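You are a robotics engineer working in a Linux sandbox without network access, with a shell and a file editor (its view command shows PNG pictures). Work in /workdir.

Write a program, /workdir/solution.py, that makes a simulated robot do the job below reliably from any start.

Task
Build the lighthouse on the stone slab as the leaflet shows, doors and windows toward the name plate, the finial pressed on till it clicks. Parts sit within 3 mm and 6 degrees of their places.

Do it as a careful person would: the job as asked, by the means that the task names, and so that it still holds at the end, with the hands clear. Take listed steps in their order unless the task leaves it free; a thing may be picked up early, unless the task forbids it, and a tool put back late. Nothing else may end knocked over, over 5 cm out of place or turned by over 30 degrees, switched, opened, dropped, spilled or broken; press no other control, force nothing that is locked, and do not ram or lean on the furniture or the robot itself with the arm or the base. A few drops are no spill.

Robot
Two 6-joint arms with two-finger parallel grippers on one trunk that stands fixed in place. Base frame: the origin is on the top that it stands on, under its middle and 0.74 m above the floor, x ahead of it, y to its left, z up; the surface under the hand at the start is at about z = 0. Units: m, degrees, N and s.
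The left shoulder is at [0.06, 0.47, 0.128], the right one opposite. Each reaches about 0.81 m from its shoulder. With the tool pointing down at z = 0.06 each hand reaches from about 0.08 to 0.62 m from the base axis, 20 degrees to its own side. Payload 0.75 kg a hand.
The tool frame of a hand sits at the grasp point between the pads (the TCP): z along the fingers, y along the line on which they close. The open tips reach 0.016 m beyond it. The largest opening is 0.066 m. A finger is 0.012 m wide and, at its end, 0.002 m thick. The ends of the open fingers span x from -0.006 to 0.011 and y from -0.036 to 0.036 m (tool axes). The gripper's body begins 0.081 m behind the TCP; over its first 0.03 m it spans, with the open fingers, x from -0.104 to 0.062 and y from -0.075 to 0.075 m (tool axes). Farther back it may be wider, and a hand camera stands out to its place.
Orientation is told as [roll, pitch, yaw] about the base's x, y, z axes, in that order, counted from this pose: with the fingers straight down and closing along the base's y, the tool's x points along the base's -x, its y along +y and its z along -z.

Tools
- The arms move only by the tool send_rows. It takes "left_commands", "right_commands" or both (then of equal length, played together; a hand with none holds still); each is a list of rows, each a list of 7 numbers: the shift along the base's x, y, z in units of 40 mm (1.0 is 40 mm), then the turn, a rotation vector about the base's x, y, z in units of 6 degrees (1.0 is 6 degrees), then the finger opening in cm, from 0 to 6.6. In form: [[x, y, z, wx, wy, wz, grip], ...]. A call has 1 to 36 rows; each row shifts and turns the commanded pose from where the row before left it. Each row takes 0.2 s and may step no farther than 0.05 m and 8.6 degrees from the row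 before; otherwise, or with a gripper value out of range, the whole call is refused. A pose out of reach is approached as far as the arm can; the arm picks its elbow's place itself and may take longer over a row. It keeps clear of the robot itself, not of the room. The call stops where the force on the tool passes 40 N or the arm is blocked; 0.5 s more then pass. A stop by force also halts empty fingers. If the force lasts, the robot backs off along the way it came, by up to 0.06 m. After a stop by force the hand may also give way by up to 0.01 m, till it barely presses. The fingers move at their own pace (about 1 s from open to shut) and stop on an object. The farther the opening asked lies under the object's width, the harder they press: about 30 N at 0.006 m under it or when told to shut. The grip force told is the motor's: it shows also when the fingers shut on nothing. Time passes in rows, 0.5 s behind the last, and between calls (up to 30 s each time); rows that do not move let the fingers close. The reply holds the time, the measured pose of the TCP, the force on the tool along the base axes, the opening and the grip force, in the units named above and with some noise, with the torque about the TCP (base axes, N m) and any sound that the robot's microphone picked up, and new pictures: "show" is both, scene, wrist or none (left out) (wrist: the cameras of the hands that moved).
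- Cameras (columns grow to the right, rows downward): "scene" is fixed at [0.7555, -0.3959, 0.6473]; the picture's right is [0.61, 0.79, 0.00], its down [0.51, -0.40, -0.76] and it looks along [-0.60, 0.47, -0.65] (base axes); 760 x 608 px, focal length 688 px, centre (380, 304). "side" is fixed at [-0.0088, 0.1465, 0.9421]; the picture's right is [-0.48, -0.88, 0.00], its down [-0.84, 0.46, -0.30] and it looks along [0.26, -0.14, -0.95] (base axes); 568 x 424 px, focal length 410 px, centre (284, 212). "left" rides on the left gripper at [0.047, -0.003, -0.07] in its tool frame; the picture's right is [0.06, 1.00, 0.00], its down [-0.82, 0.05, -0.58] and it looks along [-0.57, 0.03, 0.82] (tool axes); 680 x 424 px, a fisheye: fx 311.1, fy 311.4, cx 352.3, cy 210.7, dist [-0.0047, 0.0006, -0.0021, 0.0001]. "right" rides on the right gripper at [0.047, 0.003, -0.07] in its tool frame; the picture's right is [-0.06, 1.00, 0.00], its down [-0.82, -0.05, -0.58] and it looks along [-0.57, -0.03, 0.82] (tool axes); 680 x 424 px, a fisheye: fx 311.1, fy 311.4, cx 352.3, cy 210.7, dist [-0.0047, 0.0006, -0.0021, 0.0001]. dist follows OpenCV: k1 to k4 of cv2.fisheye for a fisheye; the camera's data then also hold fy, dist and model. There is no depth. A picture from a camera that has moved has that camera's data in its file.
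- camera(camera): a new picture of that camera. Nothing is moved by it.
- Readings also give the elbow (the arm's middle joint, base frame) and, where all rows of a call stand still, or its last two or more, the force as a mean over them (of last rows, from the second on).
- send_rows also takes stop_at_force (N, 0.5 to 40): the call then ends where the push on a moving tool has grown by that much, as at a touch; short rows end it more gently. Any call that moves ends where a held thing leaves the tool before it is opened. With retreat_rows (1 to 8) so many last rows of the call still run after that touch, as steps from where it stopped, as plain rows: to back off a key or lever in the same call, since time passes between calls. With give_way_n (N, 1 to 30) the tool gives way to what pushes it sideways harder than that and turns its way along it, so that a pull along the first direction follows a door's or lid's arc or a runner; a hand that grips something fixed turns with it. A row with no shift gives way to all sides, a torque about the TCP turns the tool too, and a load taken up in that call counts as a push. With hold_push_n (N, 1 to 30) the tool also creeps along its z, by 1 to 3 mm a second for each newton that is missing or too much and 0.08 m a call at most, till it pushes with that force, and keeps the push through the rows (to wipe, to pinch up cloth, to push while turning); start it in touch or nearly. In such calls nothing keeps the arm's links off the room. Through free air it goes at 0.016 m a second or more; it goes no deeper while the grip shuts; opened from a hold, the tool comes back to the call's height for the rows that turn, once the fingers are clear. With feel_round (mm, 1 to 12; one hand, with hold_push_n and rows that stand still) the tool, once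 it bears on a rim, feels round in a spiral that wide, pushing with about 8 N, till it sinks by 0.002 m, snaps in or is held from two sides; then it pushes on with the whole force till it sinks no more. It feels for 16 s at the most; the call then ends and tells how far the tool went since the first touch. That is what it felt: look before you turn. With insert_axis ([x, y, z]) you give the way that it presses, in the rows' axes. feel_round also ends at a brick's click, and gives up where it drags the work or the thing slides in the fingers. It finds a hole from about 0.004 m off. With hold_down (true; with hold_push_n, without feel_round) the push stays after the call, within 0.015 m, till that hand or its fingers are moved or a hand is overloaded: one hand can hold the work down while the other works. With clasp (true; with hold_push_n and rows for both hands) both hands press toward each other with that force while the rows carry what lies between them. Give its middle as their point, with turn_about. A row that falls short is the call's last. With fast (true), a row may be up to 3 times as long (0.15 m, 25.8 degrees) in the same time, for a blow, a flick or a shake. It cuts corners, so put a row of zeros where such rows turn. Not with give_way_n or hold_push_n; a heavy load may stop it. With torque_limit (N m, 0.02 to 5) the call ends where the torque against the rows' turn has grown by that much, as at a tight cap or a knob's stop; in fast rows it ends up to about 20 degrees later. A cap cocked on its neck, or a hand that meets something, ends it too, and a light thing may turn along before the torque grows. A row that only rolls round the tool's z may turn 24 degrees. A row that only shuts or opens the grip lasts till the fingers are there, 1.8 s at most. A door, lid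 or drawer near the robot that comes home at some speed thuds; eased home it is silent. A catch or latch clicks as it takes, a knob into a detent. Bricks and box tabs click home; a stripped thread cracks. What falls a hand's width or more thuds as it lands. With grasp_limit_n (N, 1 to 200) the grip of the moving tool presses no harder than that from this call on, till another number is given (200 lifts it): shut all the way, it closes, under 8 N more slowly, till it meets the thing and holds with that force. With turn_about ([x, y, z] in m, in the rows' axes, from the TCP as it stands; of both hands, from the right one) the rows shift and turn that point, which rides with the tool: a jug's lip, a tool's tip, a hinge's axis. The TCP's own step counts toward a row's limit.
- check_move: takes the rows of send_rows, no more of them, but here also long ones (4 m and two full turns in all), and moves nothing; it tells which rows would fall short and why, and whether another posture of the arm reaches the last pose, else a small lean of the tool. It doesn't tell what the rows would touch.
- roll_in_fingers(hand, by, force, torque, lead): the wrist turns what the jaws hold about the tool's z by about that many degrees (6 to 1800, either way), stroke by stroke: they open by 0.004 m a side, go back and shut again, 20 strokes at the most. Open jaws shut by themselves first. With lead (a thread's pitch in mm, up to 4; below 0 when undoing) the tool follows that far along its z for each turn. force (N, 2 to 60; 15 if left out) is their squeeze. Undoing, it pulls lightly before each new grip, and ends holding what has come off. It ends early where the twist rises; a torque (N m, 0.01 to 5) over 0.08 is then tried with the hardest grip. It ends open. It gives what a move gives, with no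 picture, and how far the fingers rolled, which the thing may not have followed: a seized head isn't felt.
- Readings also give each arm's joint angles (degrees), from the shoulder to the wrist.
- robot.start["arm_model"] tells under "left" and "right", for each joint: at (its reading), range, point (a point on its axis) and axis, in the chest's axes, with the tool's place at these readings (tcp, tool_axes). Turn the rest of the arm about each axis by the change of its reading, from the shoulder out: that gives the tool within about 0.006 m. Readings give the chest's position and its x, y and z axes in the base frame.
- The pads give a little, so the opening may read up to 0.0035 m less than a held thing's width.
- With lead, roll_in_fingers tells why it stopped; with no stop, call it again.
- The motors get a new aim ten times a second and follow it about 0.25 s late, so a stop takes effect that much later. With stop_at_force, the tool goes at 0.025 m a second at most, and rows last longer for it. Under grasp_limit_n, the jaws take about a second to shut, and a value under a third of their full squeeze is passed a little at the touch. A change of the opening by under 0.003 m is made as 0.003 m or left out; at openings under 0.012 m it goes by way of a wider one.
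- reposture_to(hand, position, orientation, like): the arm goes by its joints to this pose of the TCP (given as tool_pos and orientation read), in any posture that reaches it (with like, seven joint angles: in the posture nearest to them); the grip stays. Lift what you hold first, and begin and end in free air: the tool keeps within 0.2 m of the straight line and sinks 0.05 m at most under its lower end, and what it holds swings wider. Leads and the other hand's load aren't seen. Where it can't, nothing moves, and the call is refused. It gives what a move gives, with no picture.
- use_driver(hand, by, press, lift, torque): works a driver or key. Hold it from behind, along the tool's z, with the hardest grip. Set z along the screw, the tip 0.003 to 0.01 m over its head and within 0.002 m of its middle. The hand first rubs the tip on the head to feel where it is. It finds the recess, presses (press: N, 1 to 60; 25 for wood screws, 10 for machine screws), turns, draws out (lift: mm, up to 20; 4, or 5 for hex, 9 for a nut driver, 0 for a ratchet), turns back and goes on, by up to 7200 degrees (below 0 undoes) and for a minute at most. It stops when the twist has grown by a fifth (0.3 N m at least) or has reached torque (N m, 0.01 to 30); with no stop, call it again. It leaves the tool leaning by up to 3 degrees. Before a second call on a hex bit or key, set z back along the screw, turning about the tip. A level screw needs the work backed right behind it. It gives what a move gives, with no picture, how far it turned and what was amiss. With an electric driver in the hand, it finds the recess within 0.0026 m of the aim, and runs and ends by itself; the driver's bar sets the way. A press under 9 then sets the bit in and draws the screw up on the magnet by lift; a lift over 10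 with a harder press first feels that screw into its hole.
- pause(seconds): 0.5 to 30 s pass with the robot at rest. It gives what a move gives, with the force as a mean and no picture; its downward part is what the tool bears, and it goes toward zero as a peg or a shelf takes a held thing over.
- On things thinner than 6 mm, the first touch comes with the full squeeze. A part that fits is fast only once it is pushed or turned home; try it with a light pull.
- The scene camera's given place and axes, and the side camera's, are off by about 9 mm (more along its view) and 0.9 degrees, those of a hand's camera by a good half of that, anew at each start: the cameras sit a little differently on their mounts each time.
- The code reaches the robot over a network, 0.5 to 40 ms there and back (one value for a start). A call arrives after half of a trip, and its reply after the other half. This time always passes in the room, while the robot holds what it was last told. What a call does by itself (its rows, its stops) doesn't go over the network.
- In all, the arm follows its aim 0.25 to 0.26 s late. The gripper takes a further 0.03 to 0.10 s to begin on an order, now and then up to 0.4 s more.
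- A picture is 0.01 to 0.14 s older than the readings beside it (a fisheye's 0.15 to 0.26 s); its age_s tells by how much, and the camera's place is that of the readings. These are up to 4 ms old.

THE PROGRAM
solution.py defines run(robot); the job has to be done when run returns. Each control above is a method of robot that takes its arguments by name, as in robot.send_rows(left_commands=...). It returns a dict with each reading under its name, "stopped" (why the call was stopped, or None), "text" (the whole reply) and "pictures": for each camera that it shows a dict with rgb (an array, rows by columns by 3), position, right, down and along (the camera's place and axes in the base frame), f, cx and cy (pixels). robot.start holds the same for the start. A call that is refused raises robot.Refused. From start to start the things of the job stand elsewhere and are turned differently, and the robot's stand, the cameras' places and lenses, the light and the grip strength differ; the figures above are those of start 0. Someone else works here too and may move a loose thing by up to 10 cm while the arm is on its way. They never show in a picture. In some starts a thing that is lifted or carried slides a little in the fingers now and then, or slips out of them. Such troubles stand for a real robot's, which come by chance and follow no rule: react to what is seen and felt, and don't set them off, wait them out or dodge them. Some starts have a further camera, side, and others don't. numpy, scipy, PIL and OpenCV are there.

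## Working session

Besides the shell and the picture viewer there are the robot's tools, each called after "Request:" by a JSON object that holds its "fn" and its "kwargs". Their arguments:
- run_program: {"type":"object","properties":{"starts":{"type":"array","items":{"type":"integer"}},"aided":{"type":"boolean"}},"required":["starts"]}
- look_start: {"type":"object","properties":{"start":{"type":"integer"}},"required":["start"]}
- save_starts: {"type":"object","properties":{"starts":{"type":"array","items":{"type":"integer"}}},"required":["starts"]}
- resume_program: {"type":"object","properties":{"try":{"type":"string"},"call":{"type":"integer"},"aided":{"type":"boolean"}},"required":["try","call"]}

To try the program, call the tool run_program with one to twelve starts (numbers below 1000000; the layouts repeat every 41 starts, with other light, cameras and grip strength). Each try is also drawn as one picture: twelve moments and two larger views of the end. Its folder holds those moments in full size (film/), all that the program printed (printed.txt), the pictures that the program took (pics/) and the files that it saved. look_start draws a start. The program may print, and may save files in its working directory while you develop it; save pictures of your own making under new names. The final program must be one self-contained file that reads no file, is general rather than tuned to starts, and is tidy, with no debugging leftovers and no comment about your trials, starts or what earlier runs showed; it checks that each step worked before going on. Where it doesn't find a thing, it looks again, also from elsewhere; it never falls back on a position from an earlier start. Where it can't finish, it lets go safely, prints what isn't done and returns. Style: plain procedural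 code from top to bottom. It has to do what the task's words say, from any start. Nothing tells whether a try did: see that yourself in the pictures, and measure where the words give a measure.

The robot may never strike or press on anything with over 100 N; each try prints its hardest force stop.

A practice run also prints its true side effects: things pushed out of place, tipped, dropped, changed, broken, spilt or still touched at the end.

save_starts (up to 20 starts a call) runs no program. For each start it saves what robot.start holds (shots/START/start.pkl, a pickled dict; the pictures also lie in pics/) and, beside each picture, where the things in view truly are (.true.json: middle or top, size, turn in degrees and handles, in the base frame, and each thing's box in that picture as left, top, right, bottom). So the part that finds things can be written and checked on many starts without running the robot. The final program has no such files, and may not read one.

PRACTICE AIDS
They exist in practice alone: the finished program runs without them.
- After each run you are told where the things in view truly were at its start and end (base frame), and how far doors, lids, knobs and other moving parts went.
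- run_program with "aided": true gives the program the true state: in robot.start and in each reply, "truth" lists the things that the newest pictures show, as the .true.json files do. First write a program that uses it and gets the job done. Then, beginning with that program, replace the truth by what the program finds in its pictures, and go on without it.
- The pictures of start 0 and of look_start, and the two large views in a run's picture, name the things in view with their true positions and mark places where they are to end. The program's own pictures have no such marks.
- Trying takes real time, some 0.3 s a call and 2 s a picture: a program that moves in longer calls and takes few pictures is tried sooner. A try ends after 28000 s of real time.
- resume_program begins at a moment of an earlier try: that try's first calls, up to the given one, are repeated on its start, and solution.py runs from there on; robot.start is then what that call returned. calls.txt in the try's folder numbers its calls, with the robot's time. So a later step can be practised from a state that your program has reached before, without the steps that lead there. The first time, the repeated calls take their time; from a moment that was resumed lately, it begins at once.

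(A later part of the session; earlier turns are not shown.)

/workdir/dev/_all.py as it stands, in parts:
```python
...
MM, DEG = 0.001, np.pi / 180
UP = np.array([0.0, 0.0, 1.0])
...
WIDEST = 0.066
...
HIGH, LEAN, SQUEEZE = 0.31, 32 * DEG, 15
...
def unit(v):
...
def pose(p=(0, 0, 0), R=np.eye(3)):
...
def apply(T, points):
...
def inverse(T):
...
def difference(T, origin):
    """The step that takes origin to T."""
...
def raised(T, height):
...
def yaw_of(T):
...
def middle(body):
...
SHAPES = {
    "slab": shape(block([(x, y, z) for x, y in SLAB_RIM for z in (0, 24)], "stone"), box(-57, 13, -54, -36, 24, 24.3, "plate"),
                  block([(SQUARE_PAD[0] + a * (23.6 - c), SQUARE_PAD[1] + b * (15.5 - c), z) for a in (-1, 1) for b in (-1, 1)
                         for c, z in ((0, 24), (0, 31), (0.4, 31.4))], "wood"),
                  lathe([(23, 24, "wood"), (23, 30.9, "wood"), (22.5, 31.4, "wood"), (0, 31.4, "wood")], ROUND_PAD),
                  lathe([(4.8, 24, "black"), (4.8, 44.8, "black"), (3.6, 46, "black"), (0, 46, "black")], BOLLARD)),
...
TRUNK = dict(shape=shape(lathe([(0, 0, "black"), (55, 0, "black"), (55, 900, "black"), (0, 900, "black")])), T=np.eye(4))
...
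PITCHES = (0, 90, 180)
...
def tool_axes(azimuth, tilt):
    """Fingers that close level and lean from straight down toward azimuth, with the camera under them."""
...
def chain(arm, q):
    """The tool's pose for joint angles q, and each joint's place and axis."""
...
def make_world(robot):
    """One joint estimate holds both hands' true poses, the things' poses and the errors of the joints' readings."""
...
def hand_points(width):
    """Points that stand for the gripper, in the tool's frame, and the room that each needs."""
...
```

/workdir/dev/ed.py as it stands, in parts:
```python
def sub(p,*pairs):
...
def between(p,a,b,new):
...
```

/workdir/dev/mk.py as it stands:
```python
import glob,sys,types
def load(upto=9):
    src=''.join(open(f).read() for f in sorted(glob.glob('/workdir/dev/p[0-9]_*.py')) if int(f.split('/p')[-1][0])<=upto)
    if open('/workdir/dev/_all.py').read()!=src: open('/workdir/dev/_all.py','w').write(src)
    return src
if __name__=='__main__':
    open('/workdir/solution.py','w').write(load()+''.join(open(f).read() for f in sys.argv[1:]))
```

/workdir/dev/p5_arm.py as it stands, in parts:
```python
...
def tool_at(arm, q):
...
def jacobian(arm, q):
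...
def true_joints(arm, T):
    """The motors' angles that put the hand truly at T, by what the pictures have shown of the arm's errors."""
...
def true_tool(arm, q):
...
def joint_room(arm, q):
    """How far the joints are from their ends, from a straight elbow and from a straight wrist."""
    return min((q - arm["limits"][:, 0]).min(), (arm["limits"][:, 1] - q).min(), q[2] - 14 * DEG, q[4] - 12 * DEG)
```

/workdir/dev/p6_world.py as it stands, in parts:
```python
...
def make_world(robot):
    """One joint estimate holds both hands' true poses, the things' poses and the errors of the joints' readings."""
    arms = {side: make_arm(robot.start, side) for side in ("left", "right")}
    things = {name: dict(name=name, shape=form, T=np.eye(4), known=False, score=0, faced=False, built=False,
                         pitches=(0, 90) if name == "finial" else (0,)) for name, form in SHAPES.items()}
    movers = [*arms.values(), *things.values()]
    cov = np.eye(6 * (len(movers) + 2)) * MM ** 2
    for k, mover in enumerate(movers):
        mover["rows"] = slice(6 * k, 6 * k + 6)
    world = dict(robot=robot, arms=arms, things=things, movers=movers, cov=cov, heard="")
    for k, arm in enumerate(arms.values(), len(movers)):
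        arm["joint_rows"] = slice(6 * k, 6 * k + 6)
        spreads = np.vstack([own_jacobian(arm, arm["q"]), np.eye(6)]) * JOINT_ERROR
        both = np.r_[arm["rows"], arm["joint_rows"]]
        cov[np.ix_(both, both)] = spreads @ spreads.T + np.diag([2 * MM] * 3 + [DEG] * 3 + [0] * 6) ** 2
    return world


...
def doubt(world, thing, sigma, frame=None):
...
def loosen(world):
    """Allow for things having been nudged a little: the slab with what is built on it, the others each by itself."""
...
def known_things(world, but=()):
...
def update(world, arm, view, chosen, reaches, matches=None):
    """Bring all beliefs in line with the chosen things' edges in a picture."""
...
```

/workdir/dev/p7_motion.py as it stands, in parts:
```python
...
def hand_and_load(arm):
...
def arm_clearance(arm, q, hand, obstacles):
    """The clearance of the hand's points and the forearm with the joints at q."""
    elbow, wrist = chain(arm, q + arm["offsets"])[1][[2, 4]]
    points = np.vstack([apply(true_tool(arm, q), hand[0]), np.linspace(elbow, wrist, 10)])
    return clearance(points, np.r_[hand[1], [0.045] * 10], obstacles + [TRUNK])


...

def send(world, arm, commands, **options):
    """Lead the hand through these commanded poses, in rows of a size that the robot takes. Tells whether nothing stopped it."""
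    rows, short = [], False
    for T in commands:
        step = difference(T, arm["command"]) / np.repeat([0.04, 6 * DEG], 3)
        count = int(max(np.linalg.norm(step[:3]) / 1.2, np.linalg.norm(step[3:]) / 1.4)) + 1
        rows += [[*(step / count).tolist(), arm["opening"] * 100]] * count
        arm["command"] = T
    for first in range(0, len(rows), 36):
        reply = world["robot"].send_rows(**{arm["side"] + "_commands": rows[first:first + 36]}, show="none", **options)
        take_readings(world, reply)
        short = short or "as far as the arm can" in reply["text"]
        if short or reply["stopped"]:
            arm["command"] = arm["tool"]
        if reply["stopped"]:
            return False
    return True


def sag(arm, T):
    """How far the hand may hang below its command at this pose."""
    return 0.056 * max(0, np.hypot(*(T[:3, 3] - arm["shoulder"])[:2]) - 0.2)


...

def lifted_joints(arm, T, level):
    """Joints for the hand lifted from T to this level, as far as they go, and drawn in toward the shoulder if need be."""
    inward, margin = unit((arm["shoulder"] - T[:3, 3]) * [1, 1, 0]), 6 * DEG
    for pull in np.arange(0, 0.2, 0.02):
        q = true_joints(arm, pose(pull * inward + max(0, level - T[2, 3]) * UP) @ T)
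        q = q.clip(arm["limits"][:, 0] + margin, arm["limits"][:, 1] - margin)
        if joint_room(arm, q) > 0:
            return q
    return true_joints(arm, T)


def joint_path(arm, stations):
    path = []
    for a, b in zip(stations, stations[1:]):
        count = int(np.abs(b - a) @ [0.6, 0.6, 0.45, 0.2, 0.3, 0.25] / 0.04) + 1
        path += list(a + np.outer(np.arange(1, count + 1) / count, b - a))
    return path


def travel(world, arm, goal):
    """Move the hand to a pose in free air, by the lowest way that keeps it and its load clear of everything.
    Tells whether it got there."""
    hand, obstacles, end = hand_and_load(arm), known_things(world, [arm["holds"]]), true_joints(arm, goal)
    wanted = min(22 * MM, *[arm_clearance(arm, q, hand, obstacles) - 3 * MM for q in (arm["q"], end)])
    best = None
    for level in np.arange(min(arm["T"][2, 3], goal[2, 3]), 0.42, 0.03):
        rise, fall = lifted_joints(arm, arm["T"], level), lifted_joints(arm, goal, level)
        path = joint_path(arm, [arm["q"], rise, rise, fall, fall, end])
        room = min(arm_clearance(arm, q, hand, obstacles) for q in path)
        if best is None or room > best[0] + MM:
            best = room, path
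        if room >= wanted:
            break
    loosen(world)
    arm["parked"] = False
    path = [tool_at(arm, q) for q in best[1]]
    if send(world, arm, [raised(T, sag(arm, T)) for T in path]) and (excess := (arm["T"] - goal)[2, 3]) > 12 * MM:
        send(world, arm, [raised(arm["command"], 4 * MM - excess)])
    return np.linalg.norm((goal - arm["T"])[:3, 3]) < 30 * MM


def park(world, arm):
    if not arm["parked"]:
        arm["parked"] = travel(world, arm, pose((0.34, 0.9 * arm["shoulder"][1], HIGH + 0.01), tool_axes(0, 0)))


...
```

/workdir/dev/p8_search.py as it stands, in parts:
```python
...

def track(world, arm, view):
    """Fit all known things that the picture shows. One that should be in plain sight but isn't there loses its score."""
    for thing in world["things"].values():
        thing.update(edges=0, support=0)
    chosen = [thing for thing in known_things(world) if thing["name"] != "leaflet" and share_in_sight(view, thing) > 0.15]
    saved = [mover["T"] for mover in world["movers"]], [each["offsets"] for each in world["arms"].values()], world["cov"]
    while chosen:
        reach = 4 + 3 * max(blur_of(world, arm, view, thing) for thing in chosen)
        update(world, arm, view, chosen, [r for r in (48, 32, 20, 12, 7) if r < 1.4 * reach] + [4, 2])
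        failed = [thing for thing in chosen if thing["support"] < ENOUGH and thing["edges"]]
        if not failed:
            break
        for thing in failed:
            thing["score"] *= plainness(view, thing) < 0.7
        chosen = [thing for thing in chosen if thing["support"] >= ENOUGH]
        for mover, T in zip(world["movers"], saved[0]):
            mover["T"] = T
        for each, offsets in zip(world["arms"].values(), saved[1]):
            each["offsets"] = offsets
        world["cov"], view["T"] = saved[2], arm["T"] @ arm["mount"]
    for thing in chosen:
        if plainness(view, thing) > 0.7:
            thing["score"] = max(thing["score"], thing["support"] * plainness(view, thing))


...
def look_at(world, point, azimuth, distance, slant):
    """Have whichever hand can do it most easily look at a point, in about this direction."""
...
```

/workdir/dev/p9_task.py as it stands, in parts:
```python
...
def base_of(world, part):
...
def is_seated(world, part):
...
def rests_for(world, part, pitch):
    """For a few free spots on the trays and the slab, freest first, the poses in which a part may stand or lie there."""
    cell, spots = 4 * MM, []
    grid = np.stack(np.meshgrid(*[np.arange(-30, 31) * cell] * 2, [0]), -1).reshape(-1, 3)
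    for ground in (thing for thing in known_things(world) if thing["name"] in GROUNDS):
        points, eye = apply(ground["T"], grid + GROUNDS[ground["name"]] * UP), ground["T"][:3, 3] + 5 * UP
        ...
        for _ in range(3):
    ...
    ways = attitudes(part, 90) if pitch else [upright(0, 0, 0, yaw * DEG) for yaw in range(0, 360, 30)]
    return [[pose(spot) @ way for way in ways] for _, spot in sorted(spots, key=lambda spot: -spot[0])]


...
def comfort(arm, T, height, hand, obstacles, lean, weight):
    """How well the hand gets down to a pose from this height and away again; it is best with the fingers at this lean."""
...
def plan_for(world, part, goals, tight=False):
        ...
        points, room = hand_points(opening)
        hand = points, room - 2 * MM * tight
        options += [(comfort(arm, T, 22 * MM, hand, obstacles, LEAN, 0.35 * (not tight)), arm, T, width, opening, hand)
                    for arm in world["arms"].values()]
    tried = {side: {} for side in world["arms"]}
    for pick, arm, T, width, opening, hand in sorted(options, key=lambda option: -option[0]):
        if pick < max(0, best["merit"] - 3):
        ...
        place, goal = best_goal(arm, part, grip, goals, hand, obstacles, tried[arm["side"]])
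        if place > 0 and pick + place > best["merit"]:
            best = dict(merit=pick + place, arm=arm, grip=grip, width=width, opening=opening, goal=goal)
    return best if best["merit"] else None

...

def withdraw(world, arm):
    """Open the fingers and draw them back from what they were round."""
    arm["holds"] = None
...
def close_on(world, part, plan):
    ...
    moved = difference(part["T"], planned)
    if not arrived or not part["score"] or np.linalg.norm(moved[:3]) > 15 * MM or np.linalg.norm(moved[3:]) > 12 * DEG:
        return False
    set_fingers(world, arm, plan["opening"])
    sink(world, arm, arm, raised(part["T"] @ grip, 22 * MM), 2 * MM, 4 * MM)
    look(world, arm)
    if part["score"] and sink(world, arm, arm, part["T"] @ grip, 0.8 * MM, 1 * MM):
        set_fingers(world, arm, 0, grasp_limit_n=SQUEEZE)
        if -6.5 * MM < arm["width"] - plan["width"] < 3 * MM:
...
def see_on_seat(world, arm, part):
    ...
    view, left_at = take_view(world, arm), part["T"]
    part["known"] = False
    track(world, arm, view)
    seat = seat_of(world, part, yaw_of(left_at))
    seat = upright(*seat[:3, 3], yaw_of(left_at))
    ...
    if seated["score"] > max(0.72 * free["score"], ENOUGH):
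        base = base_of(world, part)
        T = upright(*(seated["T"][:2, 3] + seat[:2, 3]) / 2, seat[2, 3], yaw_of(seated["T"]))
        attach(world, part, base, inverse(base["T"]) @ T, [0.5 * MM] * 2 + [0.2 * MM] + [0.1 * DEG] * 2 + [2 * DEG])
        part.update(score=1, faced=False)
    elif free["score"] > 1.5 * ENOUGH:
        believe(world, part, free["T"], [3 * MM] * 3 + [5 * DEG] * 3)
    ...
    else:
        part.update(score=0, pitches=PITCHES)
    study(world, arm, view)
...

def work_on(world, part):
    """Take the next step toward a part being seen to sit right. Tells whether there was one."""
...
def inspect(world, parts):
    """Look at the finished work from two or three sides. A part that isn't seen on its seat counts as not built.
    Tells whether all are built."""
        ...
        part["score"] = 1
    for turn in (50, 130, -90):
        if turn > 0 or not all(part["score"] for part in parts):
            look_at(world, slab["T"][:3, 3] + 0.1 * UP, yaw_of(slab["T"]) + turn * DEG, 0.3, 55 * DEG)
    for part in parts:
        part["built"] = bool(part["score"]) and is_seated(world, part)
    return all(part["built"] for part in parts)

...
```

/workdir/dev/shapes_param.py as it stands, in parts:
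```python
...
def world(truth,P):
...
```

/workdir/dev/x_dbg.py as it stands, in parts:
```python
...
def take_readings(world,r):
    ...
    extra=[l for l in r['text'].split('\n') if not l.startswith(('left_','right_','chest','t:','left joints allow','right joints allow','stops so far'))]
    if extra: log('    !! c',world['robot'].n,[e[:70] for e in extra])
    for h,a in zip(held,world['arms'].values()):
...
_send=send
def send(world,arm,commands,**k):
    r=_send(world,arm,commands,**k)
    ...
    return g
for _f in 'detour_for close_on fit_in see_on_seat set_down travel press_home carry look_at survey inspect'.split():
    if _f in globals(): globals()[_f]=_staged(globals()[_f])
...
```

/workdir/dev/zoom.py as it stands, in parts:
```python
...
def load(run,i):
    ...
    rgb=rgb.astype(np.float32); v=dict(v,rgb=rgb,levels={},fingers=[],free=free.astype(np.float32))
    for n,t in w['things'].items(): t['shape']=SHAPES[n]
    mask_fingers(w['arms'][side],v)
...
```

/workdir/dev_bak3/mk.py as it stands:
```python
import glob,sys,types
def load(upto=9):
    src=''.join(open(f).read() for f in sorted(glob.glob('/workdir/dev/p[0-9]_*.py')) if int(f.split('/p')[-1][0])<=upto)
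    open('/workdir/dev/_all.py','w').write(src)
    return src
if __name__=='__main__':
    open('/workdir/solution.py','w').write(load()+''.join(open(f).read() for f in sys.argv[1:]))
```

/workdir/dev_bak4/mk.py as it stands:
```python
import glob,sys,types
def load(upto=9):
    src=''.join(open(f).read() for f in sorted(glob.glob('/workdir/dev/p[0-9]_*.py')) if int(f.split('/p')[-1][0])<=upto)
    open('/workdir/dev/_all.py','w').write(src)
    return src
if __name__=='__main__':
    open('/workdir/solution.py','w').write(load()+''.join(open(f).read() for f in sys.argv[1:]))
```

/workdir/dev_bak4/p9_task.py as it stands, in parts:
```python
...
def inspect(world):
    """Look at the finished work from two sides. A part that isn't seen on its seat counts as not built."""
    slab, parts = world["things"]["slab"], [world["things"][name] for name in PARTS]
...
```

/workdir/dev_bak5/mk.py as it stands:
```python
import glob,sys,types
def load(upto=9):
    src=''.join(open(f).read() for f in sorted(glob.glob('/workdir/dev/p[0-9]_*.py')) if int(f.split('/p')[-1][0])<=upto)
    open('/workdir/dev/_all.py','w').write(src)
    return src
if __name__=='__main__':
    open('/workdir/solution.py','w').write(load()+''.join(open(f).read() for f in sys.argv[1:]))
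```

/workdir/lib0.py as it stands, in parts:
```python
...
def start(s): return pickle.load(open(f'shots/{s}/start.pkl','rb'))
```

```bash
cd /workdir/dev && export OMP_NUM_THREADS=1 && cat > t_reach2.py <<'E'
from viz import *
arm,out=pickle.load(open('/workdir/runs/025_start11/reach.pkl','rb'))
np.set_printoptions(precision=0)
print(arm['links']*1e3)
print(sorted((round(q[2]/DEG),int(t!='every row is in reach')) for T,q,t in out if q[2]<30*DEG))
pts=hand_points(WIDEST)[0]
rows=[]
for T,q,t in out:
    if q[2]<110*DEG: continue
    p=apply(T,pts); sh,el=chain(arm,q)[1][[1,2]]
    def seg(a,b):
        s=((p-a)@(b-a)/((b-a)@(b-a))).clip(0,1); return np.linalg.norm(p-a-s[:,None]*(b-a),axis=1).min()
    rows.append((seg(sh*[1,1,0],sh)*1e3,seg(sh,el)*1e3,np.hypot(*(T[:3,3]-sh)[:2])*1e3,q[2]/DEG,'body' in t))
rows=np.array(rows)
for r in rows[np.argsort(np.minimum(rows[:,0],rows[:,1]))][:70]: print(r,end=' ')
E
python3 t_reach2.py
```

```text
[306. 300. 200.]
[(2, 1), (8, 0), (9, 1), (10, 0), (10, 1), (11, 0), (13, 0), (15, 0), (16, 0), (17, 1), (18, 0), (18, 0), (19, 0), (19, 0), (19, 0), (20, 0), (20, 0), (21, 0), (21, 0), (22, 0), (22, 0), (23, 0), (24, 0), (24, 0), (24, 0), (24, 0), (24, 0), (25, 0), (25, 0), (25, 0), (26, 0), (27, 0), (27, 0), (27, 0), (27, 0), (28, 0), (28, 0), (28, 0), (29, 0), (29, 0), (29, 0), (29, 0), (30, 0), (30, 0)]
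[  5.   7. 123. 154.   1.] [  9.   9. 135. 151.   1.] [ 19.  20. 120. 155.   1.] [ 22.  35. 134. 163.   1.] [ 27.  27. 141. 152.   1.] [ 39.  39. 156. 149.   1.] [ 41.  43. 207. 154.   1.] [ 53.  42. 212. 164.   0.] [ 51.  47. 241. 162.   0.] [ 55.  48. 203. 163.   1.] [ 49.  49. 156. 149.   1.] [ 52.  49. 126. 144.   1.] [ 49.  49. 164. 149.   0.] [ 53.  53. 137. 151.   0.] [ 55.  55. 127. 146.   1.] [ 56.  56. 134. 147.   1.] [ 56.  56. 160. 147.   0.] [ 63.  63. 129. 150.   1.] [ 64.  64. 133. 142.   1.] [ 65.  68. 131. 150.   1.] [ 65.  65. 145. 142.   0.] [ 86.  68. 136. 135.   0.] [ 68.  68. 130. 138.   0.] [ 69.  69. 126. 136.   1.] [ 70.  70. 141. 144.   0.] [ 71.  71. 164. 146.   1.] [ 72.  72. 136. 142.   1.] [ 73.  74. 170. 153.   0.] [ 73.  73. 135. 138.   0.] [ 74.  74. 143. 142.   0.] [ 74.  74. 158. 144.   1.] [ 74.  79. 174. 156.   0.] [ 75.  75. 178. 151.   0.] [ 79.  79. 126. 135.   1.] [ 83.  80. 179. 136.   0.] [ 81.  83. 166. 151.   0.] [ 81.  81. 201. 146.   0.] [ 83.  81. 158. 140.   1.] [ 88.  83. 280. 154.   0.] [ 84.  84. 232. 141.   0.] [ 88.  92. 173. 151.   0.] [ 88.  88. 143. 141.   1.] [ 89.  96. 174. 152.   1.] [ 89.  89. 164. 138.   0.] [ 98.  92. 168. 136.   0.] [ 93.  93. 170. 139.   1.] [ 94.  99. 235. 151.   0.] [ 95.  98. 199. 147.   0.] [ 95.  95. 201. 145.   0.] [ 96.  96. 175. 143.   0.] [102.  97. 136. 129.   0.] [103. 113. 132. 131.   1.] [103. 104. 196. 150.   0.] [106. 106. 193. 138.   0.] [109. 107. 146. 127.   1.] [108. 107. 219. 132.   0.] [108. 108. 175. 134.   0.] [111. 109. 212. 131.   0.] [110. 111. 185. 139.   0.] [111. 110. 181. 133.   0.] [113. 111. 197. 139.   0.] [112. 112. 170. 132.   0.] [113. 114. 204. 140.   0.] [115. 115. 222. 132.   0.] [131. 117. 247. 148.   0.] [117. 118. 196. 137.   0.] [120. 118. 181. 131.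   0.] [119. 120. 206. 145.   0.] [119. 119. 194. 134.   0.] [119. 121. 168. 128.   0.] 
```

```bash
cd /workdir/dev && export OMP_NUM_THREADS=1 && cat > t_reach3.py <<'E'
from viz import *
arm,out=pickle.load(open('/workdir/runs/025_start11/reach.pkl','rb'))
np.set_printoptions(precision=0)
D=[(T,q,'body' in t) for T,q,t in out if q[2]>110*DEG and ('body' in t or 'every' in t)]
q=np.array([-73,-7,138,26,66,-126])*DEG
y=np.array([d[2] for d in D]); Ts=np.array([d[0] for d in D]); sh=arm['shoulder']
for T,q,b in sorted(D,key=lambda d:np.hypot(*(d[0][:3,3]-sh)[:2]))[:62]:
    print(int(b),round(np.hypot(*(T[:3,3]-sh)[:2])*1e3),'z',round(T[2,3]*1e3),'shoulder in tool',apply(inverse(T),sh)*1e3,q/DEG)
E
python3 t_reach3.py
```

```text
1 120 z 47 shoulder in tool [ -21.   94. -109.] [ -90.   -1.  155.   38.   73. -160.]
1 123 z 53 shoulder in tool [ -97.  -22. -104.] [-28. -43. 154.   5.  55. 160.]
1 126 z 77 shoulder in tool [ -26. -121.  -56.] [ -2.   4. 144. -35.  85. 159.]
1 126 z 89 shoulder in tool [  43. -123.  -14.] [-92.  -7. 136.  24.  84.  30.]
1 126 z 80 shoulder in tool [ 86. 103. -12.] [-57. -12. 135. -14.  78. -28.]
1 127 z 68 shoulder in tool [-85.  88. -69.] [ -10.  -32.  146.   -5.   63. -126.]
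1 129 z 46 shoulder in tool [ 98.  64. -98.] [-32. -31. 150.   7.  54. -42.]
0 130 z 97 shoulder in tool [ 23. 130. -26.] [ -4. -25. 138. -15.  76. -56.]
1 131 z 21 shoulder in tool [ 126.   27. -110.] [-38. -19. 150.   0.  48. -13.]
1 132 z 64 shoulder in tool [128. -71.   6.] [-96.   1. 131.  10.  79.  13.]
1 133 z 73 shoulder in tool [-16. 132. -53.] [ -63.  -25.  142.   11.   67. -112.]
1 134 z 46 shoulder in tool [-10. 131. -86.] [ -89.  -16.  147.   26.   63. -129.]
1 134 z 33 shoulder in tool [ -34.   67. -146.] [ 26. -31. 163. -44.  61. -58.]
1 135 z 67 shoulder in tool [-110.  -19.  -97.] [-64. -43. 151.   5.  55. 164.]
0 135 z 96 shoulder in tool [ -16. -135.  -28.] [ 26. -20. 138. -22.  78. 130.]
0 136 z 80 shoulder in tool [-97. 104.  17.] [ -94.    2.  129.   16.   85. -161.]
0 136 z 89 shoulder in tool [-135.   40.  -14.] [ -26.  -18.  135.    3.   74. -168.]
1 136 z 56 shoulder in tool [ -92. -108.  -60.] [-14. -18. 142.  -7.  63. 139.]
0 137 z 74 shoulder in tool [100. -50. -97.] [-52. -44. 151. -17.  58.  49.]
1 141 z 85 shoulder in tool [  33.  102. -101.] [-134.  -23.  152.   42.   80. -135.]
0 141 z 83 shoulder in tool [132.  18. -66.] [-40. -34. 144.   2.  62. -10.]
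1 143 z 72 shoulder in tool [118. -82. -55.] [-12. -24. 141.   0.  63.  35.]
0 143 z 90 shoulder in tool [136.  -2. -59.] [-63. -34. 142.  -0.  63.   1.]
0 145 z 79 shoulder in tool [ -40. -135.  -60.] [-88. -26. 142.  15.  65.  86.]
1 146 z 76 shoulder in tool [-90. 125.  20.] [ -52.    9.  127.   21.   87. -160.]
0 150 z 34 shoulder in tool [176.   9. -16.] [-16.   7. 130.  -1.  70.  -1.]
0 152 z 36 shoulder in tool [171. -41.  21.] [-37.  16. 124.   6.  79.   6.]
1 156 z 62 shoulder in tool [  62. -115. -107.] [ 18. -26. 149. -33.  59. 102.]
1 156 z 28 shoulder in tool [-140.  -19. -120.] [ -7. -19. 149.   2.  43. 170.]
1 158 z 60 shoulder in tool [ -35. -156.  -64.] [ 16.   4. 140. -37.  75. 151.]
1 158 z 30 shoulder in tool [-120. -104.  -97.] [-74. -13. 144.  -0.  49. 139.]
0 160 z 23 shoulder in tool [-125.  -84. -118.] [-28. -15. 147.   5.  43. 140.]
1 164 z 38 shoulder in tool [ -76. -133. -107.] [-22. -17. 146.  14.  48. 104.]
0 164 z 93 shoulder in tool [  41.  124. -106.] [ -68.  -17.  149.   48.   77. -135.]
0 164 z 70 shoulder in tool [-28. 162. -58.] [-80. -19. 138.  -1.  60. -98.]
0 166 z 39 shoulder in tool [ 135.  -20. -130.] [-48. -26. 151.  -4.  40.  13.]
0 168 z 20 shoulder in tool [-112. -163.  -24.] [ 34.  28. 128. -32.  78. 165.]
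0 168 z 77 shoulder in tool [-31. 166. -47.] [ -51.    9.  136.   40.   83. -154.]
0 170 z 64 shoulder in tool [ 125.   10. -131.] [-29. -38. 153.   5.  40. -10.]
0 170 z 84 shoulder in tool [ 111. -134.  -24.] [-47. -13. 132.   8.  69.  40.]
1 170 z 61 shoulder in tool [-14. 168. -71.] [ -61.   -6.  139.   33.   68. -135.]
0 171 z 43 shoulder in tool [188. -28. -15.] [-22.   5. 128.   3.  69.   5.]
0 173 z 31 shoulder in tool [ 133.   40. -141.] [-54. -22. 151.  10.  36. -27.]
0 174 z 52 shoulder in tool [ 115.   21. -150.] [-69. -37. 156.  13.  34. -25.]
0 174 z 49 shoulder in tool [ 138. -132.   -8.] [-63.   8. 127.  16.  73.  23.]
1 174 z 24 shoulder in tool [ 129.   47. -150.] [-50. -20. 152.  13.  33. -34.]
0 175 z 43 shoulder in tool [  93. -161.  -56.] [-64.  -2. 134.  17.  62.  39.]
0 175 z 75 shoulder in tool [ 76. 166.  -7.] [  9.   4. 128. -26.  79. -31.]
0 175 z 76 shoulder in tool [155. -39. -89.] [-49. -27. 143.  -5.  52.  20.]
0 176 z 75 shoulder in tool [-155.  -61.   77.] [-59.  17. 116.  -8.  91. 172.]
0 176 z 60 shoulder in tool [176.  67.   3.] [-72.   3. 126.  -6.  74. -12.]
0 178 z 100 shoulder in tool [ 130.   22. -123.] [-70. -47. 151.  16.  44. -27.]
0 179 z 62 shoulder in tool [-164.  -74.  -63.] [-20. -13. 136.  -1.  58. 156.]
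0 181 z 70 shoulder in tool [ 105. -155.  -32.] [-14.  -7. 131.  12.  67.  41.]
0 181 z 64 shoulder in tool [-52. 179. -49.] [ -79.   -6.  133.   20.   65. -130.]
0 185 z 35 shoulder in tool [ -1. 185. -93.] [  1.  -8. 139.  -1.  49. -89.]
0 189 z 59 shoulder in tool [-156. -121.   33.] [-33.  14. 119. -15.  82. 162.]
0 189 z 92 shoulder in tool [-172.  -74.   45.] [-50.   4. 119.  -7.  83. 167.]
0 191 z 58 shoulder in tool [-185.   68.   50.] [ -19.   16.  117.    8.   83. -171.]
0 193 z 57 shoulder in tool [-130.  134.  -85.] [ -77.  -13.  138.   -6.   52. -128.]
0 194 z 55 shoulder in tool [ -38. -193.  -67.] [-15.  -7. 134. -13.  57. 116.]
0 196 z 30 shoulder in tool [ 124.   87. -158.] [-68. -16. 150.  28.  32. -64.]
```

```bash
cd /workdir && rm -rf dev_bak6 && cp -r dev dev_bak6 && cd dev && python3 - <<'E'
from ed import *
sub('p5_arm.py',("q[2] - 14 * DEG","q[2] - 22 * DEG"))
sub('p7_motion.py',
("obstacles + [TRUNK])","obstacles + [TRUNK, dict(TRUNK, T=pose(arm[\"shoulder\"] - 0.85 * UP))])"))
between('p7_motion.py','def send(','def sag(','''def send(world, arm, commands, **options):
    """Lead the hand through these commanded poses, in rows of a size that the robot takes. Tells whether nothing stopped it."""
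    rows = []
    for number, T in enumerate(commands, 1):
        step = difference(T, arm["command"]) / np.repeat([0.04, 6 * DEG], 3)
        count = int(max(np.linalg.norm(step[:3]) / 1.2, np.linalg.norm(step[3:]) / 1.4)) + 1
        rows += [[*(step / count).tolist(), arm["opening"] * 100]] * count
        arm["command"] = T
        while len(rows) >= (36 if number < len(commands) else 1):
            reply = world["robot"].send_rows(**{arm["side"] + "_commands": rows[:36]}, show="none", **options)
            rows = rows[36:]
            take_readings(world, reply)
            if reply["stopped"] or "as far as the arm can" in reply["text"]:
                arm["command"], rows = arm["tool"], []
            if reply["stopped"]:
                return False
    return True


''')
between('p7_motion.py','def lifted_joints(','def park(','''def lifted_joints(arm, T, level):
    """Joints for the hand lifted from T to this level, as far as they go, and drawn in toward the shoulder if need be."""
    inward, margin = unit((arm["shoulder"] - T[:3, 3]) * [1, 1, 0]), 6 * DEG
    for pull in np.arange(0, 0.26, 0.02) if level > T[2, 3] else ():
        q = true_joints(arm, pose(pull * inward + (level - T[2, 3]) * UP) @ T)
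        q = q.clip(arm["limits"][:, 0] + margin, arm["limits"][:, 1] - margin)
        if joint_room(arm, q) > 0.9 * margin:
            return q
    return true_joints(arm, T)


def joint_path(a, b):
    count = int(np.abs(b - a) @ [0.6, 0.6, 0.45, 0.2, 0.3, 0.25] / 0.04) + 1
    return list(a + np.outer(np.arange(1, count + 1) / count, b - a))


def route(arm, start, goal, hand, obstacles):
    """The lowest way between two poses in free air that keeps the hand clear of everything: by how much it is too narrow,
    and the joint angles on the way up and from there on."""
    first, last = true_joints(arm, start), true_joints(arm, goal)
    wanted, best = min(22 * MM, *[arm_clearance(arm, q, hand, obstacles) - 3 * MM for q in (first, last)]), None
    for level in np.arange(min(start[2, 3], goal[2, 3], 0.4), 0.42, 0.03):
        rise, fall = lifted_joints(arm, start, level), lifted_joints(arm, goal, level)
        up, on = joint_path(first, rise), joint_path(rise, fall) + [fall] + joint_path(fall, last)
        room = min(arm_clearance(arm, q, hand, obstacles) for q in up + on)
        if best is None or room > best[0] + MM:
            best = room, up, on
        if room >= wanted:
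            break
    return min(wanted, 8 * MM) - best[0], *best[1:]


def propped(arm, q):
    """The command that makes up for the sag in this posture, without stretching the arm much further."""
    J = jacobian(arm, q)
    return tool_at(arm, q + J.T @ np.linalg.solve(J @ J.T + 0.002 * np.eye(6), np.r_[sag(arm, tool_at(arm, q)) * UP, 0, 0, 0]))


def travel(world, arm, goal):
    """Move the hand and its load to a pose in free air, unless there is no way. Tells whether it got there."""
    loosen(world)
    for _ in range(3):
        lack, up, on = route(arm, arm["T"], goal, hand_and_load(arm), known_things(world, [arm["holds"]]))
        if lack > 15 * MM:
            return False
        arm["parked"] = False
        if len(up) < 2 or send(world, arm, [propped(arm, q) for q in up]) and (true_tool(arm, up[-1]) - arm["T"])[2, 3] < 12 * MM:
            if send(world, arm, [propped(arm, q) for q in up[-1:] + on]) and (excess := (arm["T"] - goal)[2, 3]) > 12 * MM:
                send(world, arm, [raised(arm["command"], 4 * MM - excess)])
            break
    return np.linalg.norm((goal - arm["T"])[:3, 3]) < 30 * MM


''')
sub('p6_world.py',("faced=False, built=False,\n","faced=False, built=False, missed=[],\n"))
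sub('p8_search.py',
('def track(world, arm, view):','def track(world, arm, view, but=()):'),
('chosen = [thing for thing in known_things(world) if','chosen = [thing for thing in known_things(world, but) if'))
sub('p9_task.py',
('''    part["known"] = False
    track(world, arm, view)
''','''    track(world, arm, view, [part])
'''),
("part.update(score=0, pitches=PITCHES)","part.update(known=False, score=0, pitches=PITCHES)"),
("For a few free spots on the trays and the slab, freest first,","For a few free spots on the trays and the slab, wide and near ones first,"),
("    return [[pose(spot) @ way for way in ways] for _, spot in sorted(spots, key=lambda spot: -spot[0])]",
 "    spots.sort(key=lambda spot: 0.1 * np.linalg.norm(spot[1] - middle(part)) - min(spot[0], 45 * MM))\n    return [[pose(spot) @ way for way in ways] for _, spot in spots]"),
('''        options += [(comfort(arm, T, 22 * MM, hand, obstacles, LEAN, 0.35 * (not tight)), arm, T, width, opening, hand)
                    for arm in world["arms"].values()]
    tried = {side: {} for side in world["arms"]}
''','''        trust = 0.8 ** sum(np.linalg.norm(difference(T, missed) * np.repeat([20, 1], 3)) < 0.5 for missed in part["missed"])
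        options += [(trust * comfort(arm, T, 22 * MM, hand, obstacles, LEAN, 0.35 * (not tight)), arm, T, width, opening, hand)
                    for arm in world["arms"].values()]
    tried, blocked = {side: {} for side in world["arms"]}, dict.fromkeys(world["arms"], 0)
'''),
('''        if place > 0 and pick + place > best["merit"]:
            best = dict(merit=pick + place, arm=arm, grip=grip, width=width, opening=opening, goal=goal)
''','''        if place > 0 and pick + place > best["merit"] and blocked[arm["side"]] < 6:
            if route(arm, raised(T, 30 * MM), raised(goal @ grip, 30 * MM), hand, obstacles)[0] > 3 * MM:
                blocked[arm["side"]] += 1
            else:
                best = dict(merit=pick + place, arm=arm, grip=grip, width=width, opening=opening, goal=goal)
'''),
('''    if not arrived or not part["score"] or np.linalg.norm(moved[:3])''','''    part["missed"] += [planned @ grip] * (not arrived)
    if not arrived or not part["score"] or np.linalg.norm(moved[:3])'''),
('''    withdraw(world, arm)
    doubt(world, part, resting''','''    part["missed"].append(planned @ grip)
    withdraw(world, arm)
    doubt(world, part, resting'''),
('''    base = base_of(world, part)
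    if base["built"] and not base["score"]:
        base["built"] = False
        return True
''',''),
('''def work_on(''','''def recheck(world, parts):
    """Look from a few sides at built parts that were last missed in their places. Those that still aren't seen count as
    not built, unless they bear one that is."""
    for part in parts[::-1]:
        for turn in (60, 150, -60):
            if part["built"] and not part["score"]:
                look_at(world, middle(part), yaw_of(world["things"]["slab"]["T"]) + turn * DEG, 0.22, 55 * DEG)
        if part["built"] and not part["score"]:
            part["score"] = max((other["score"] for other in parts if other["built"] and base_of(world, other) is part), default=0)
            part["built"] = part["known"] = bool(part["score"])


def work_on('''),
('''            return False
    return True


def inspect''','''            return False
        recheck(world, parts)
    return True


def inspect'''),
('''    for turn in (50, 130, -90):
        if turn > 0 or not all(part["score"] for part in parts):
            look_at(world, slab["T"][:3, 3] + 0.1 * UP, yaw_of(slab["T"]) + turn * DEG, 0.3, 55 * DEG)
    for part in parts:
        part["built"] = bool(part["score"]) and is_seated(world, part)
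''','''    for turn in (50, 130):
        look_at(world, slab["T"][:3, 3] + 0.1 * UP, yaw_of(slab["T"]) + turn * DEG, 0.3, 55 * DEG)
    recheck(world, parts)
    for part in parts:
        part["built"] = part["built"] and is_seated(world, part)
'''),
("from two or three sides","from two sides"),
)
sub('x_dbg.py',("[e[:70] for e in extra]","[e.replace('hand out of reach, approached as far as the arm can','SHORT')[:130] for e in extra]"),("survey inspect'","survey inspect'"))
sub('zoom.py',("t['shape']=SHAPES[n]","t['shape']=SHAPES[n]; t.setdefault('missed',[])"))
E
export OMP_NUM_THREADS=1; cd /workdir/dev; (timeout 560 python3 t_plan.py 4 12 0 1 2 3 5 6 7 8 9 10 11 13 14 15 16 17 18 19 20 > /tmp/p1.txt 2>&1 &) ; sleep 2; timeout 560 python3 t_plan.py 21 22 23 24 25 26 27 28 29 30 31 32 33 34 35 36 37 38 39 40 > /tmp/p2.txt 2>&1; cat /tmp/p1.txt /tmp/p2.txt
```

```text
4: r5.8/30 r5.7/30 r5.4/40 l5.8/30 l6.0/30 l5.9/30 l6.0/30 r5.8/30 r5.8/30 r5.9/30 r5.8/30 | r4.7/70 [r5.5/20] [r5.3/25] [r5.5/20] 152s
12: l5.9/30 l5.7/30 [l5.7/30] r5.9/30 r6.0/30 r5.9/30 r6.0/30 l5.8/30 l5.7/40 l5.8/40 l5.7/40 | l5.0/60 l5.0/60 l5.1/45 l5.0/70 66s
0: r5.9/30 r5.8/30 r5.7/30 l6.0/30 l6.0/30 l6.0/30 l6.0/30 r5.6/40 r5.5/50 r5.6/50 l5.8/30 | r4.9/70 [r5.6/30] [r5.6/25] r4.9/65 63s
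1: r5.9/30 r5.8/30 r5.7/30 l6.0/30 l6.0/30 l6.0/30 l6.0/30 r5.7/40 r5.7/40 r5.7/40 l5.8/30 | r5.4/50 29s
2: r5.9/30 r5.8/30 r5.7/30 l6.0/30 l6.0/30 l6.0/30 l6.0/30 r5.7/40 r5.6/40 r5.6/50 l5.8/30 | r5.1/50 r5.0/60 r5.0/65 r5.0/50 40s
3: r5.9/30 r5.8/30 r5.1/20 l5.7/20 l6.0/30 l5.9/30 l6.0/30 r5.8/30 r5.8/30 r5.9/30 l5.8/30 | r5.6/40 27s
5: l5.9/30 r5.8/30 r5.5/20 l5.9/30 l6.0/30 l5.9/30 l6.0/30 r5.8/30 r5.8/30 r5.8/40 l5.8/30 | r5.6/40 32s
6: r5.9/30 r5.8/30 r5.7/30 l6.0/30 l6.0/30 l6.0/30 l6.0/30 r5.7/40 r5.7/40 r5.7/40 l5.8/30 | r5.1/45 r5.1/55 r5.0/65 r5.1/45 41s
21: r5.5/30 r5.6/30 r5.4/40 l5.7/30 l6.0/30 l5.9/30 l6.0/30 r5.8/30 r5.8/30 r5.9/30 r5.8/30 | r5.0/45 r5.0/60 r4.3/-70 r5.1/45 46s
22: r5.9/30 r5.8/30 r5.7/30 l6.0/30 l6.0/30 l6.0/30 l6.0/30 r5.7/40 r5.6/40 r5.6/50 l5.8/30 | l5.4/40 29s
23: r5.9/30 r5.8/30 r5.5/20 l5.8/30 l6.0/30 l5.9/30 l6.0/30 r5.8/30 r5.7/40 r5.8/40 l5.8/30 | r5.1/45 r5.1/50 r5.1/55 r5.1/45 59s
24: r5.9/30 r5.8/30 r5.0/20 l5.9/30 l6.0/30 l5.9/30 l6.0/30 r5.7/30 r5.7/40 r5.8/40 l5.8/30 | r5.6/40 30s
25: r5.9/30 r5.8/30 r5.7/30 l6.0/30 l6.0/30 l6.0/30 l6.0/30 r5.6/40 r5.6/40 r5.6/50 l5.7/30 | r5.1/50 r5.0/65 r5.0/70 r5.1/50 42s
26: r5.9/30 r5.8/30 r5.7/30 l6.0/30 l6.0/30 l6.0/30 l6.0/30 l5.5/30 r5.5/50 r5.6/50 l5.8/30 | r5.0/50 r5.1/50 r5.0/65 r5.1/50 44s
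27: l5.8/30 r5.8/30 r5.3/20 l5.7/20 l6.0/30 l5.9/30 l6.0/30 r5.8/30 r5.8/30 r5.8/30 l5.7/30 | r5.6/40 27s
28: r5.9/30 r5.8/30 [r5.7/30] l5.7/20 l6.0/30 l5.9/30 l6.0/30 r5.8/30 r5.8/30 r5.9/30 r5.8/30 | r5.7/30 29s
29: r5.9/30 r5.8/30 r5.5/20 l5.8/30 l6.0/30 l5.9/30 l6.0/30 r5.8/30 r5.7/40 r5.8/40 l5.7/30 | r5.1/45 r5.0/65 r5.1/55 r5.1/45 55s
30: r5.9/30 r5.8/30 r5.7/30 l6.0/30 l6.0/30 l6.0/30 l6.0/30 r5.6/40 r5.5/50 r5.6/50 l5.8/30 | r5.1/50 r5.1/55 r5.0/65 r5.1/50 39s
31: l5.9/30 r5.7/40 r5.7/30 l5.9/30 l6.0/30 l5.9/30 l6.0/30 r5.7/40 r5.7/40 r5.7/40 l5.8/30 | r5.5/40 27s
32: r5.9/30 r5.8/30 r5.1/20 l5.8/30 l6.0/30 l5.9/30 l6.0/30 r5.7/40 r5.7/40 r5.8/40 l5.8/30 | r5.1/45 r5.1/50 r5.1/55 r5.1/45 57s
33: l5.9/30 r5.7/40 r5.7/30 l5.9/30 l6.0/30 l5.9/30 l6.0/30 r5.8/30 r5.8/30 r5.8/40 l5.7/30 | r5.6/40 30s
34: r5.9/30 r5.8/30 r5.7/30 l6.0/30 l6.0/30 l6.0/30 l6.0/30 l5.8/30 l5.5/30 r5.6/40 l5.8/30 | l5.5/40 27s
```

```bash
cd /workdir && cat > dev/x_short.py <<'E'

def run(robot):
    world=make_world(robot)
    np.set_printoptions(precision=1,suppress=True,linewidth=200)
    for arm in world['arms'].values():
        send(world, arm, [raised(arm["command"], HIGH - arm["T"][2, 3])])
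        park(world,arm)
    arm=world['arms']['left']
    A=pose((0.40,0.15,0.31),tool_axes(-0.7,0.2)); travel(world,arm,A)
    print('cmd',arm['command'][:3,3]*1e3,'tool',arm['tool'][:3,3]*1e3,arm['q']/DEG)
    cmd=arm['command'][:3,3].copy()
    def go(rows):
        nonlocal cmd
        r=robot.send_rows(left_commands=[[*x,0,0,0,6.6] for x in rows],show='none'); cmd=cmd+np.sum(rows,0)*.04
        print('sum',cmd*1e3,'tool',np.array(r['left_tool_pos'])*1e3,r['left_orientation'],r['left_joint angles'],[l for l in r['text'].split('\n') if 'reach' in l])
    go([(0,0,.5)]*8); go([(0,0,0)]); go([(0,0,-.5)]*8); go([(0,0,0)])
    print('same call')
    go([(0,0,.5)]*10+[(0,0,-.5)]*5); go([(0,0,0)])
    go([(0,0,.1)]*20); go([(0,0,.1)]*3); go([(0,0,.1)]*3); go([(0,0,.1)]*3); go([(0,0,.1)]*3); go([(0,0,-.5)]*3)
E
python3 dev/mk.py dev/x_short.py
```

```text
(no output)
```

Request:
{"fn": "run_program", "kwargs": {"starts": [11], "aided": true}}

```text
start 11: the program ran to its end; ended at 36 s after 18 calls; force stops 0; side effects: none; picture: runs/026_start11/film.png
truly, at the start (base frame, m): stone slab middle [0.293, 0.078, 0.023], turned -89.0 degrees; door drum middle [0.312, 0.351, 0.027], turned -95.0 degrees; wide red drum middle [0.198, 0.266, 0.027], turned -95.0 degrees; window drum middle [0.207, 0.36, 0.027], turned -95.0 degrees; narrow red drum middle [0.303, 0.256, 0.027], turned -95.0 degrees; black gallery middle [0.329, -0.121, 0.017], turned -85.0 degrees; yellow lamp middle [0.343, -0.183, 0.019], turned -85.0 degrees; clear lantern middle [0.342, -0.238, 0.023], turned -85.0 degrees; green dome middle [0.262, -0.125, 0.022], turned -85.0 degrees; white cottage middle [0.2, -0.14, 0.021], turned -85.0 degrees; red roof middle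 [0.209, -0.235, 0.021], turned -85.0 degrees; orange life ring middle [0.278, -0.244, 0.01], turned -85.0 degrees; brass finial middle [0.26, -0.201, 0.012], turned -173.0 degrees; lantern tray middle [0.272, -0.184, 0.008], turned -85.0 degrees; lighthouse leaflet middle [0.518, 0.056, 0.133], turned -92.0 degrees; tower tray middle [0.257, 0.306, 0.008], turned -95.0 degrees
truly, at the end (base frame, m): stone slab middle [0.293, 0.078, 0.023], turned -89.0 degrees; door drum middle [0.312, 0.351, 0.027], turned -95.0 degrees; wide red drum middle [0.198, 0.266, 0.027], turned -95.0 degrees; window drum middle [0.207, 0.36, 0.027], turned -95.0 degrees; narrow red drum middle [0.303, 0.256, 0.027], turned -95.0 degrees; black gallery middle [0.329, -0.121, 0.017], turned -85.0 degrees; yellow lamp middle [0.343, -0.183, 0.019], turned -85.0 degrees; clear lantern middle [0.342, -0.238, 0.023], turned -85.0 degrees; green dome middle [0.262, -0.125, 0.022], turned -85.0 degrees; white cottage middle [0.2, -0.14, 0.021], turned -85.0 degrees; red roof middle [0.209, -0.235, 0.021], turned -85.0 degrees; orange life ring middle [0.278, -0.244, 0.01], turned -85.0 degrees; brass finial middle [0.26, -0.201, 0.012], turned -173.0 degrees; lighthouse leaflet middle [0.518, 0.056, 0.133], turned -92.0 degrees; tower tray middle [0.257, 0.306, 0.008], turned -95.0 degrees; lantern tray middle [0.272, -0.184, 0.008], turned -85.0 degrees
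cmd [398.5 151.4 313.5] tool [402.7 148.5 305.3] [-43.2  30.6  37.7  -0.  101.5  -3.1]
sum [398.5 151.4 473.5] tool [399.9 149.6 359.7] [-0.6, -11.2, -40.2] [43.3, 31.5, 0.0, 16.0, 0.1, 121.4, 3.0] ['left hand out of reach, approached as far as the arm can: row 3 (row 3: the arm is stretched; short by 0.014 m and 0.0 degrees)']
sum [398.5 151.4 473.5] tool [399.8 149.8 361.5] [-0.7, -11.5, -40.2] [43.3, 31.6, 0.0, 15.2, 0.1, 121.6, 3.0] []
sum [398.5 151.4 313.5] tool [398.5 152.2 193.7] [-0.6, -10.2, -40.1] [43.2, 13.8, 0.0, 79.0, 0.0, 77.0, 3.0] []
sum [398.5 151.4 313.5] tool [398.4 152.2 193. ] [-0.6, -10.2, -40.1] [43.2, 13.8, 0.0, 79.2, 0.0, 76.8, 3.0] []
same call
sum [398.5 151.4 413.5] tool [397.1 151.2 362.7] [-0.6, -11.2, -40.3] [43.4, 30.9, 0.0, 16.3, 0.1, 121.6, 3.0] ['left hand out of reach, approached as far as the arm can: row 9 (row 9: the arm is stretched; short by 0.018 m and 0.0 degrees)']
sum [398.5 151.4 413.5] tool [396.8 151.4 364.9] [-0.7, -11.6, -40.3] [43.4, 30.9, 0.0, 15.8, 0.1, 121.7, 3.0] []
sum [398.5 151.4 493.5] tool [399.  151.5 360.7] [-0.6, -10.8, -40.1] [43.2, 33.8, 0.0, 11.1, 0.1, 124.3, 3.0] ['left hand out of reach, approached as far as the arm can: row 3 (row 3: joint 5 at its end (1 is at the shoulder); short by 0.006 m and 0.0 degrees)']
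sum [398.5 151.4 505.5] tool [399.4 151.1 359.5] [-0.6, -10.6, -40.1] [43.2, 33.7, 0.0, 11.5, 0.1, 124.2, 3.0] ['left hand out of reach, approached as far as the arm can: row 1 (row 1: the arm is stretched; short by 0.004 m and 0.0 degrees)']
sum [398.5 151.4 517.5] tool [399.5 151.3 358.7] [-0.6, -10.4, -40.1] [43.2, 33.8, 0.0, 11.4, 0.1, 124.4, 3.0] ['left hand out of reach, approached as far as the arm can: row 1 (row 1: the arm is stretched; short by 0.003 m and 0.0 degrees)']
sum [398.5 151.4 529.5] tool [398.8 151.9 360.1] [-0.6, -10.5, -40.1] [43.2, 33.7, 0.0, 11.3, 0.1, 124.5, 3.1] ['left hand out of reach, approached as far as the arm can: row 1 (row 1: the arm is stretched; short by 0.004 m and 0.0 degrees)']
sum [398.5 151.4 541.5] tool [397.8 152.8 362.2] [-0.6, -10.7, -40.1] [43.2, 33.5, 0.0, 11.2, 0.1, 124.6, 3.1] ['left hand out of reach, approached as far as the arm can: row 2 (row 2: the arm is stretched; short by 0.003 m and 0.0 degrees)']
sum [398.5 151.4 481.5] tool [395.3 155.  302.6] [-0.6, -10.9, -40.1] [43.2, 15.8, 0.0, 55.0, 0.0, 98.4, 3.0] []
```

```bash
cd /workdir && cat runs/026_start11/printed.txt
```

```text
cmd [398.5 151.4 313.5] tool [402.7 148.5 305.3] [-43.2  30.6  37.7  -0.  101.5  -3.1]
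sum [398.5 151.4 473.5] tool [399.9 149.6 359.7] [-0.6, -11.2, -40.2] [43.3, 31.5, 0.0, 16.0, 0.1, 121.4, 3.0] ['left hand out of reach, approached as far as the arm can: row 3 (row 3: the arm is stretched; short by 0.014 m and 0.0 degrees)']
sum [398.5 151.4 473.5] tool [399.8 149.8 361.5] [-0.7, -11.5, -40.2] [43.3, 31.6, 0.0, 15.2, 0.1, 121.6, 3.0] []
sum [398.5 151.4 313.5] tool [398.5 152.2 193.7] [-0.6, -10.2, -40.1] [43.2, 13.8, 0.0, 79.0, 0.0, 77.0, 3.0] []
sum [398.5 151.4 313.5] tool [398.4 152.2 193. ] [-0.6, -10.2, -40.1] [43.2, 13.8, 0.0, 79.2, 0.0, 76.8, 3.0] []
same call
sum [398.5 151.4 413.5] tool [397.1 151.2 362.7] [-0.6, -11.2, -40.3] [43.4, 30.9, 0.0, 16.3, 0.1, 121.6, 3.0] ['left hand out of reach, approached as far as the arm can: row 9 (row 9: the arm is stretched; short by 0.018 m and 0.0 degrees)']
sum [398.5 151.4 413.5] tool [396.8 151.4 364.9] [-0.7, -11.6, -40.3] [43.4, 30.9, 0.0, 15.8, 0.1, 121.7, 3.0] []
sum [398.5 151.4 493.5] tool [399.  151.5 360.7] [-0.6, -10.8, -40.1] [43.2, 33.8, 0.0, 11.1, 0.1, 124.3, 3.0] ['left hand out of reach, approached as far as the arm can: row 3 (row 3: joint 5 at its end (1 is at the shoulder); short by 0.006 m and 0.0 degrees)']
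sum [398.5 151.4 505.5] tool [399.4 151.1 359.5] [-0.6, -10.6, -40.1] [43.2, 33.7, 0.0, 11.5, 0.1, 124.2, 3.0] ['left hand out of reach, approached as far as the arm can: row 1 (row 1: the arm is stretched; short by 0.004 m and 0.0 degrees)']
sum [398.5 151.4 517.5] tool [399.5 151.3 358.7] [-0.6, -10.4, -40.1] [43.2, 33.8, 0.0, 11.4, 0.1, 124.4, 3.0] ['left hand out of reach, approached as far as the arm can: row 1 (row 1: the arm is stretched; short by 0.003 m and 0.0 degrees)']
sum [398.5 151.4 529.5] tool [398.8 151.9 360.1] [-0.6, -10.5, -40.1] [43.2, 33.7, 0.0, 11.3, 0.1, 124.5, 3.1] ['left hand out of reach, approached as far as the arm can: row 1 (row 1: the arm is stretched; short by 0.004 m and 0.0 degrees)']
sum [398.5 151.4 541.5] tool [397.8 152.8 362.2] [-0.6, -10.7, -40.1] [43.2, 33.5, 0.0, 11.2, 0.1, 124.6, 3.1] ['left hand out of reach, approached as far as the arm can: row 2 (row 2: the arm is stretched; short by 0.003 m and 0.0 degrees)']
sum [398.5 151.4 481.5] tool [395.3 155.  302.6] [-0.6, -10.9, -40.1] [43.2, 15.8, 0.0, 55.0, 0.0, 98.4, 3.0] []
```

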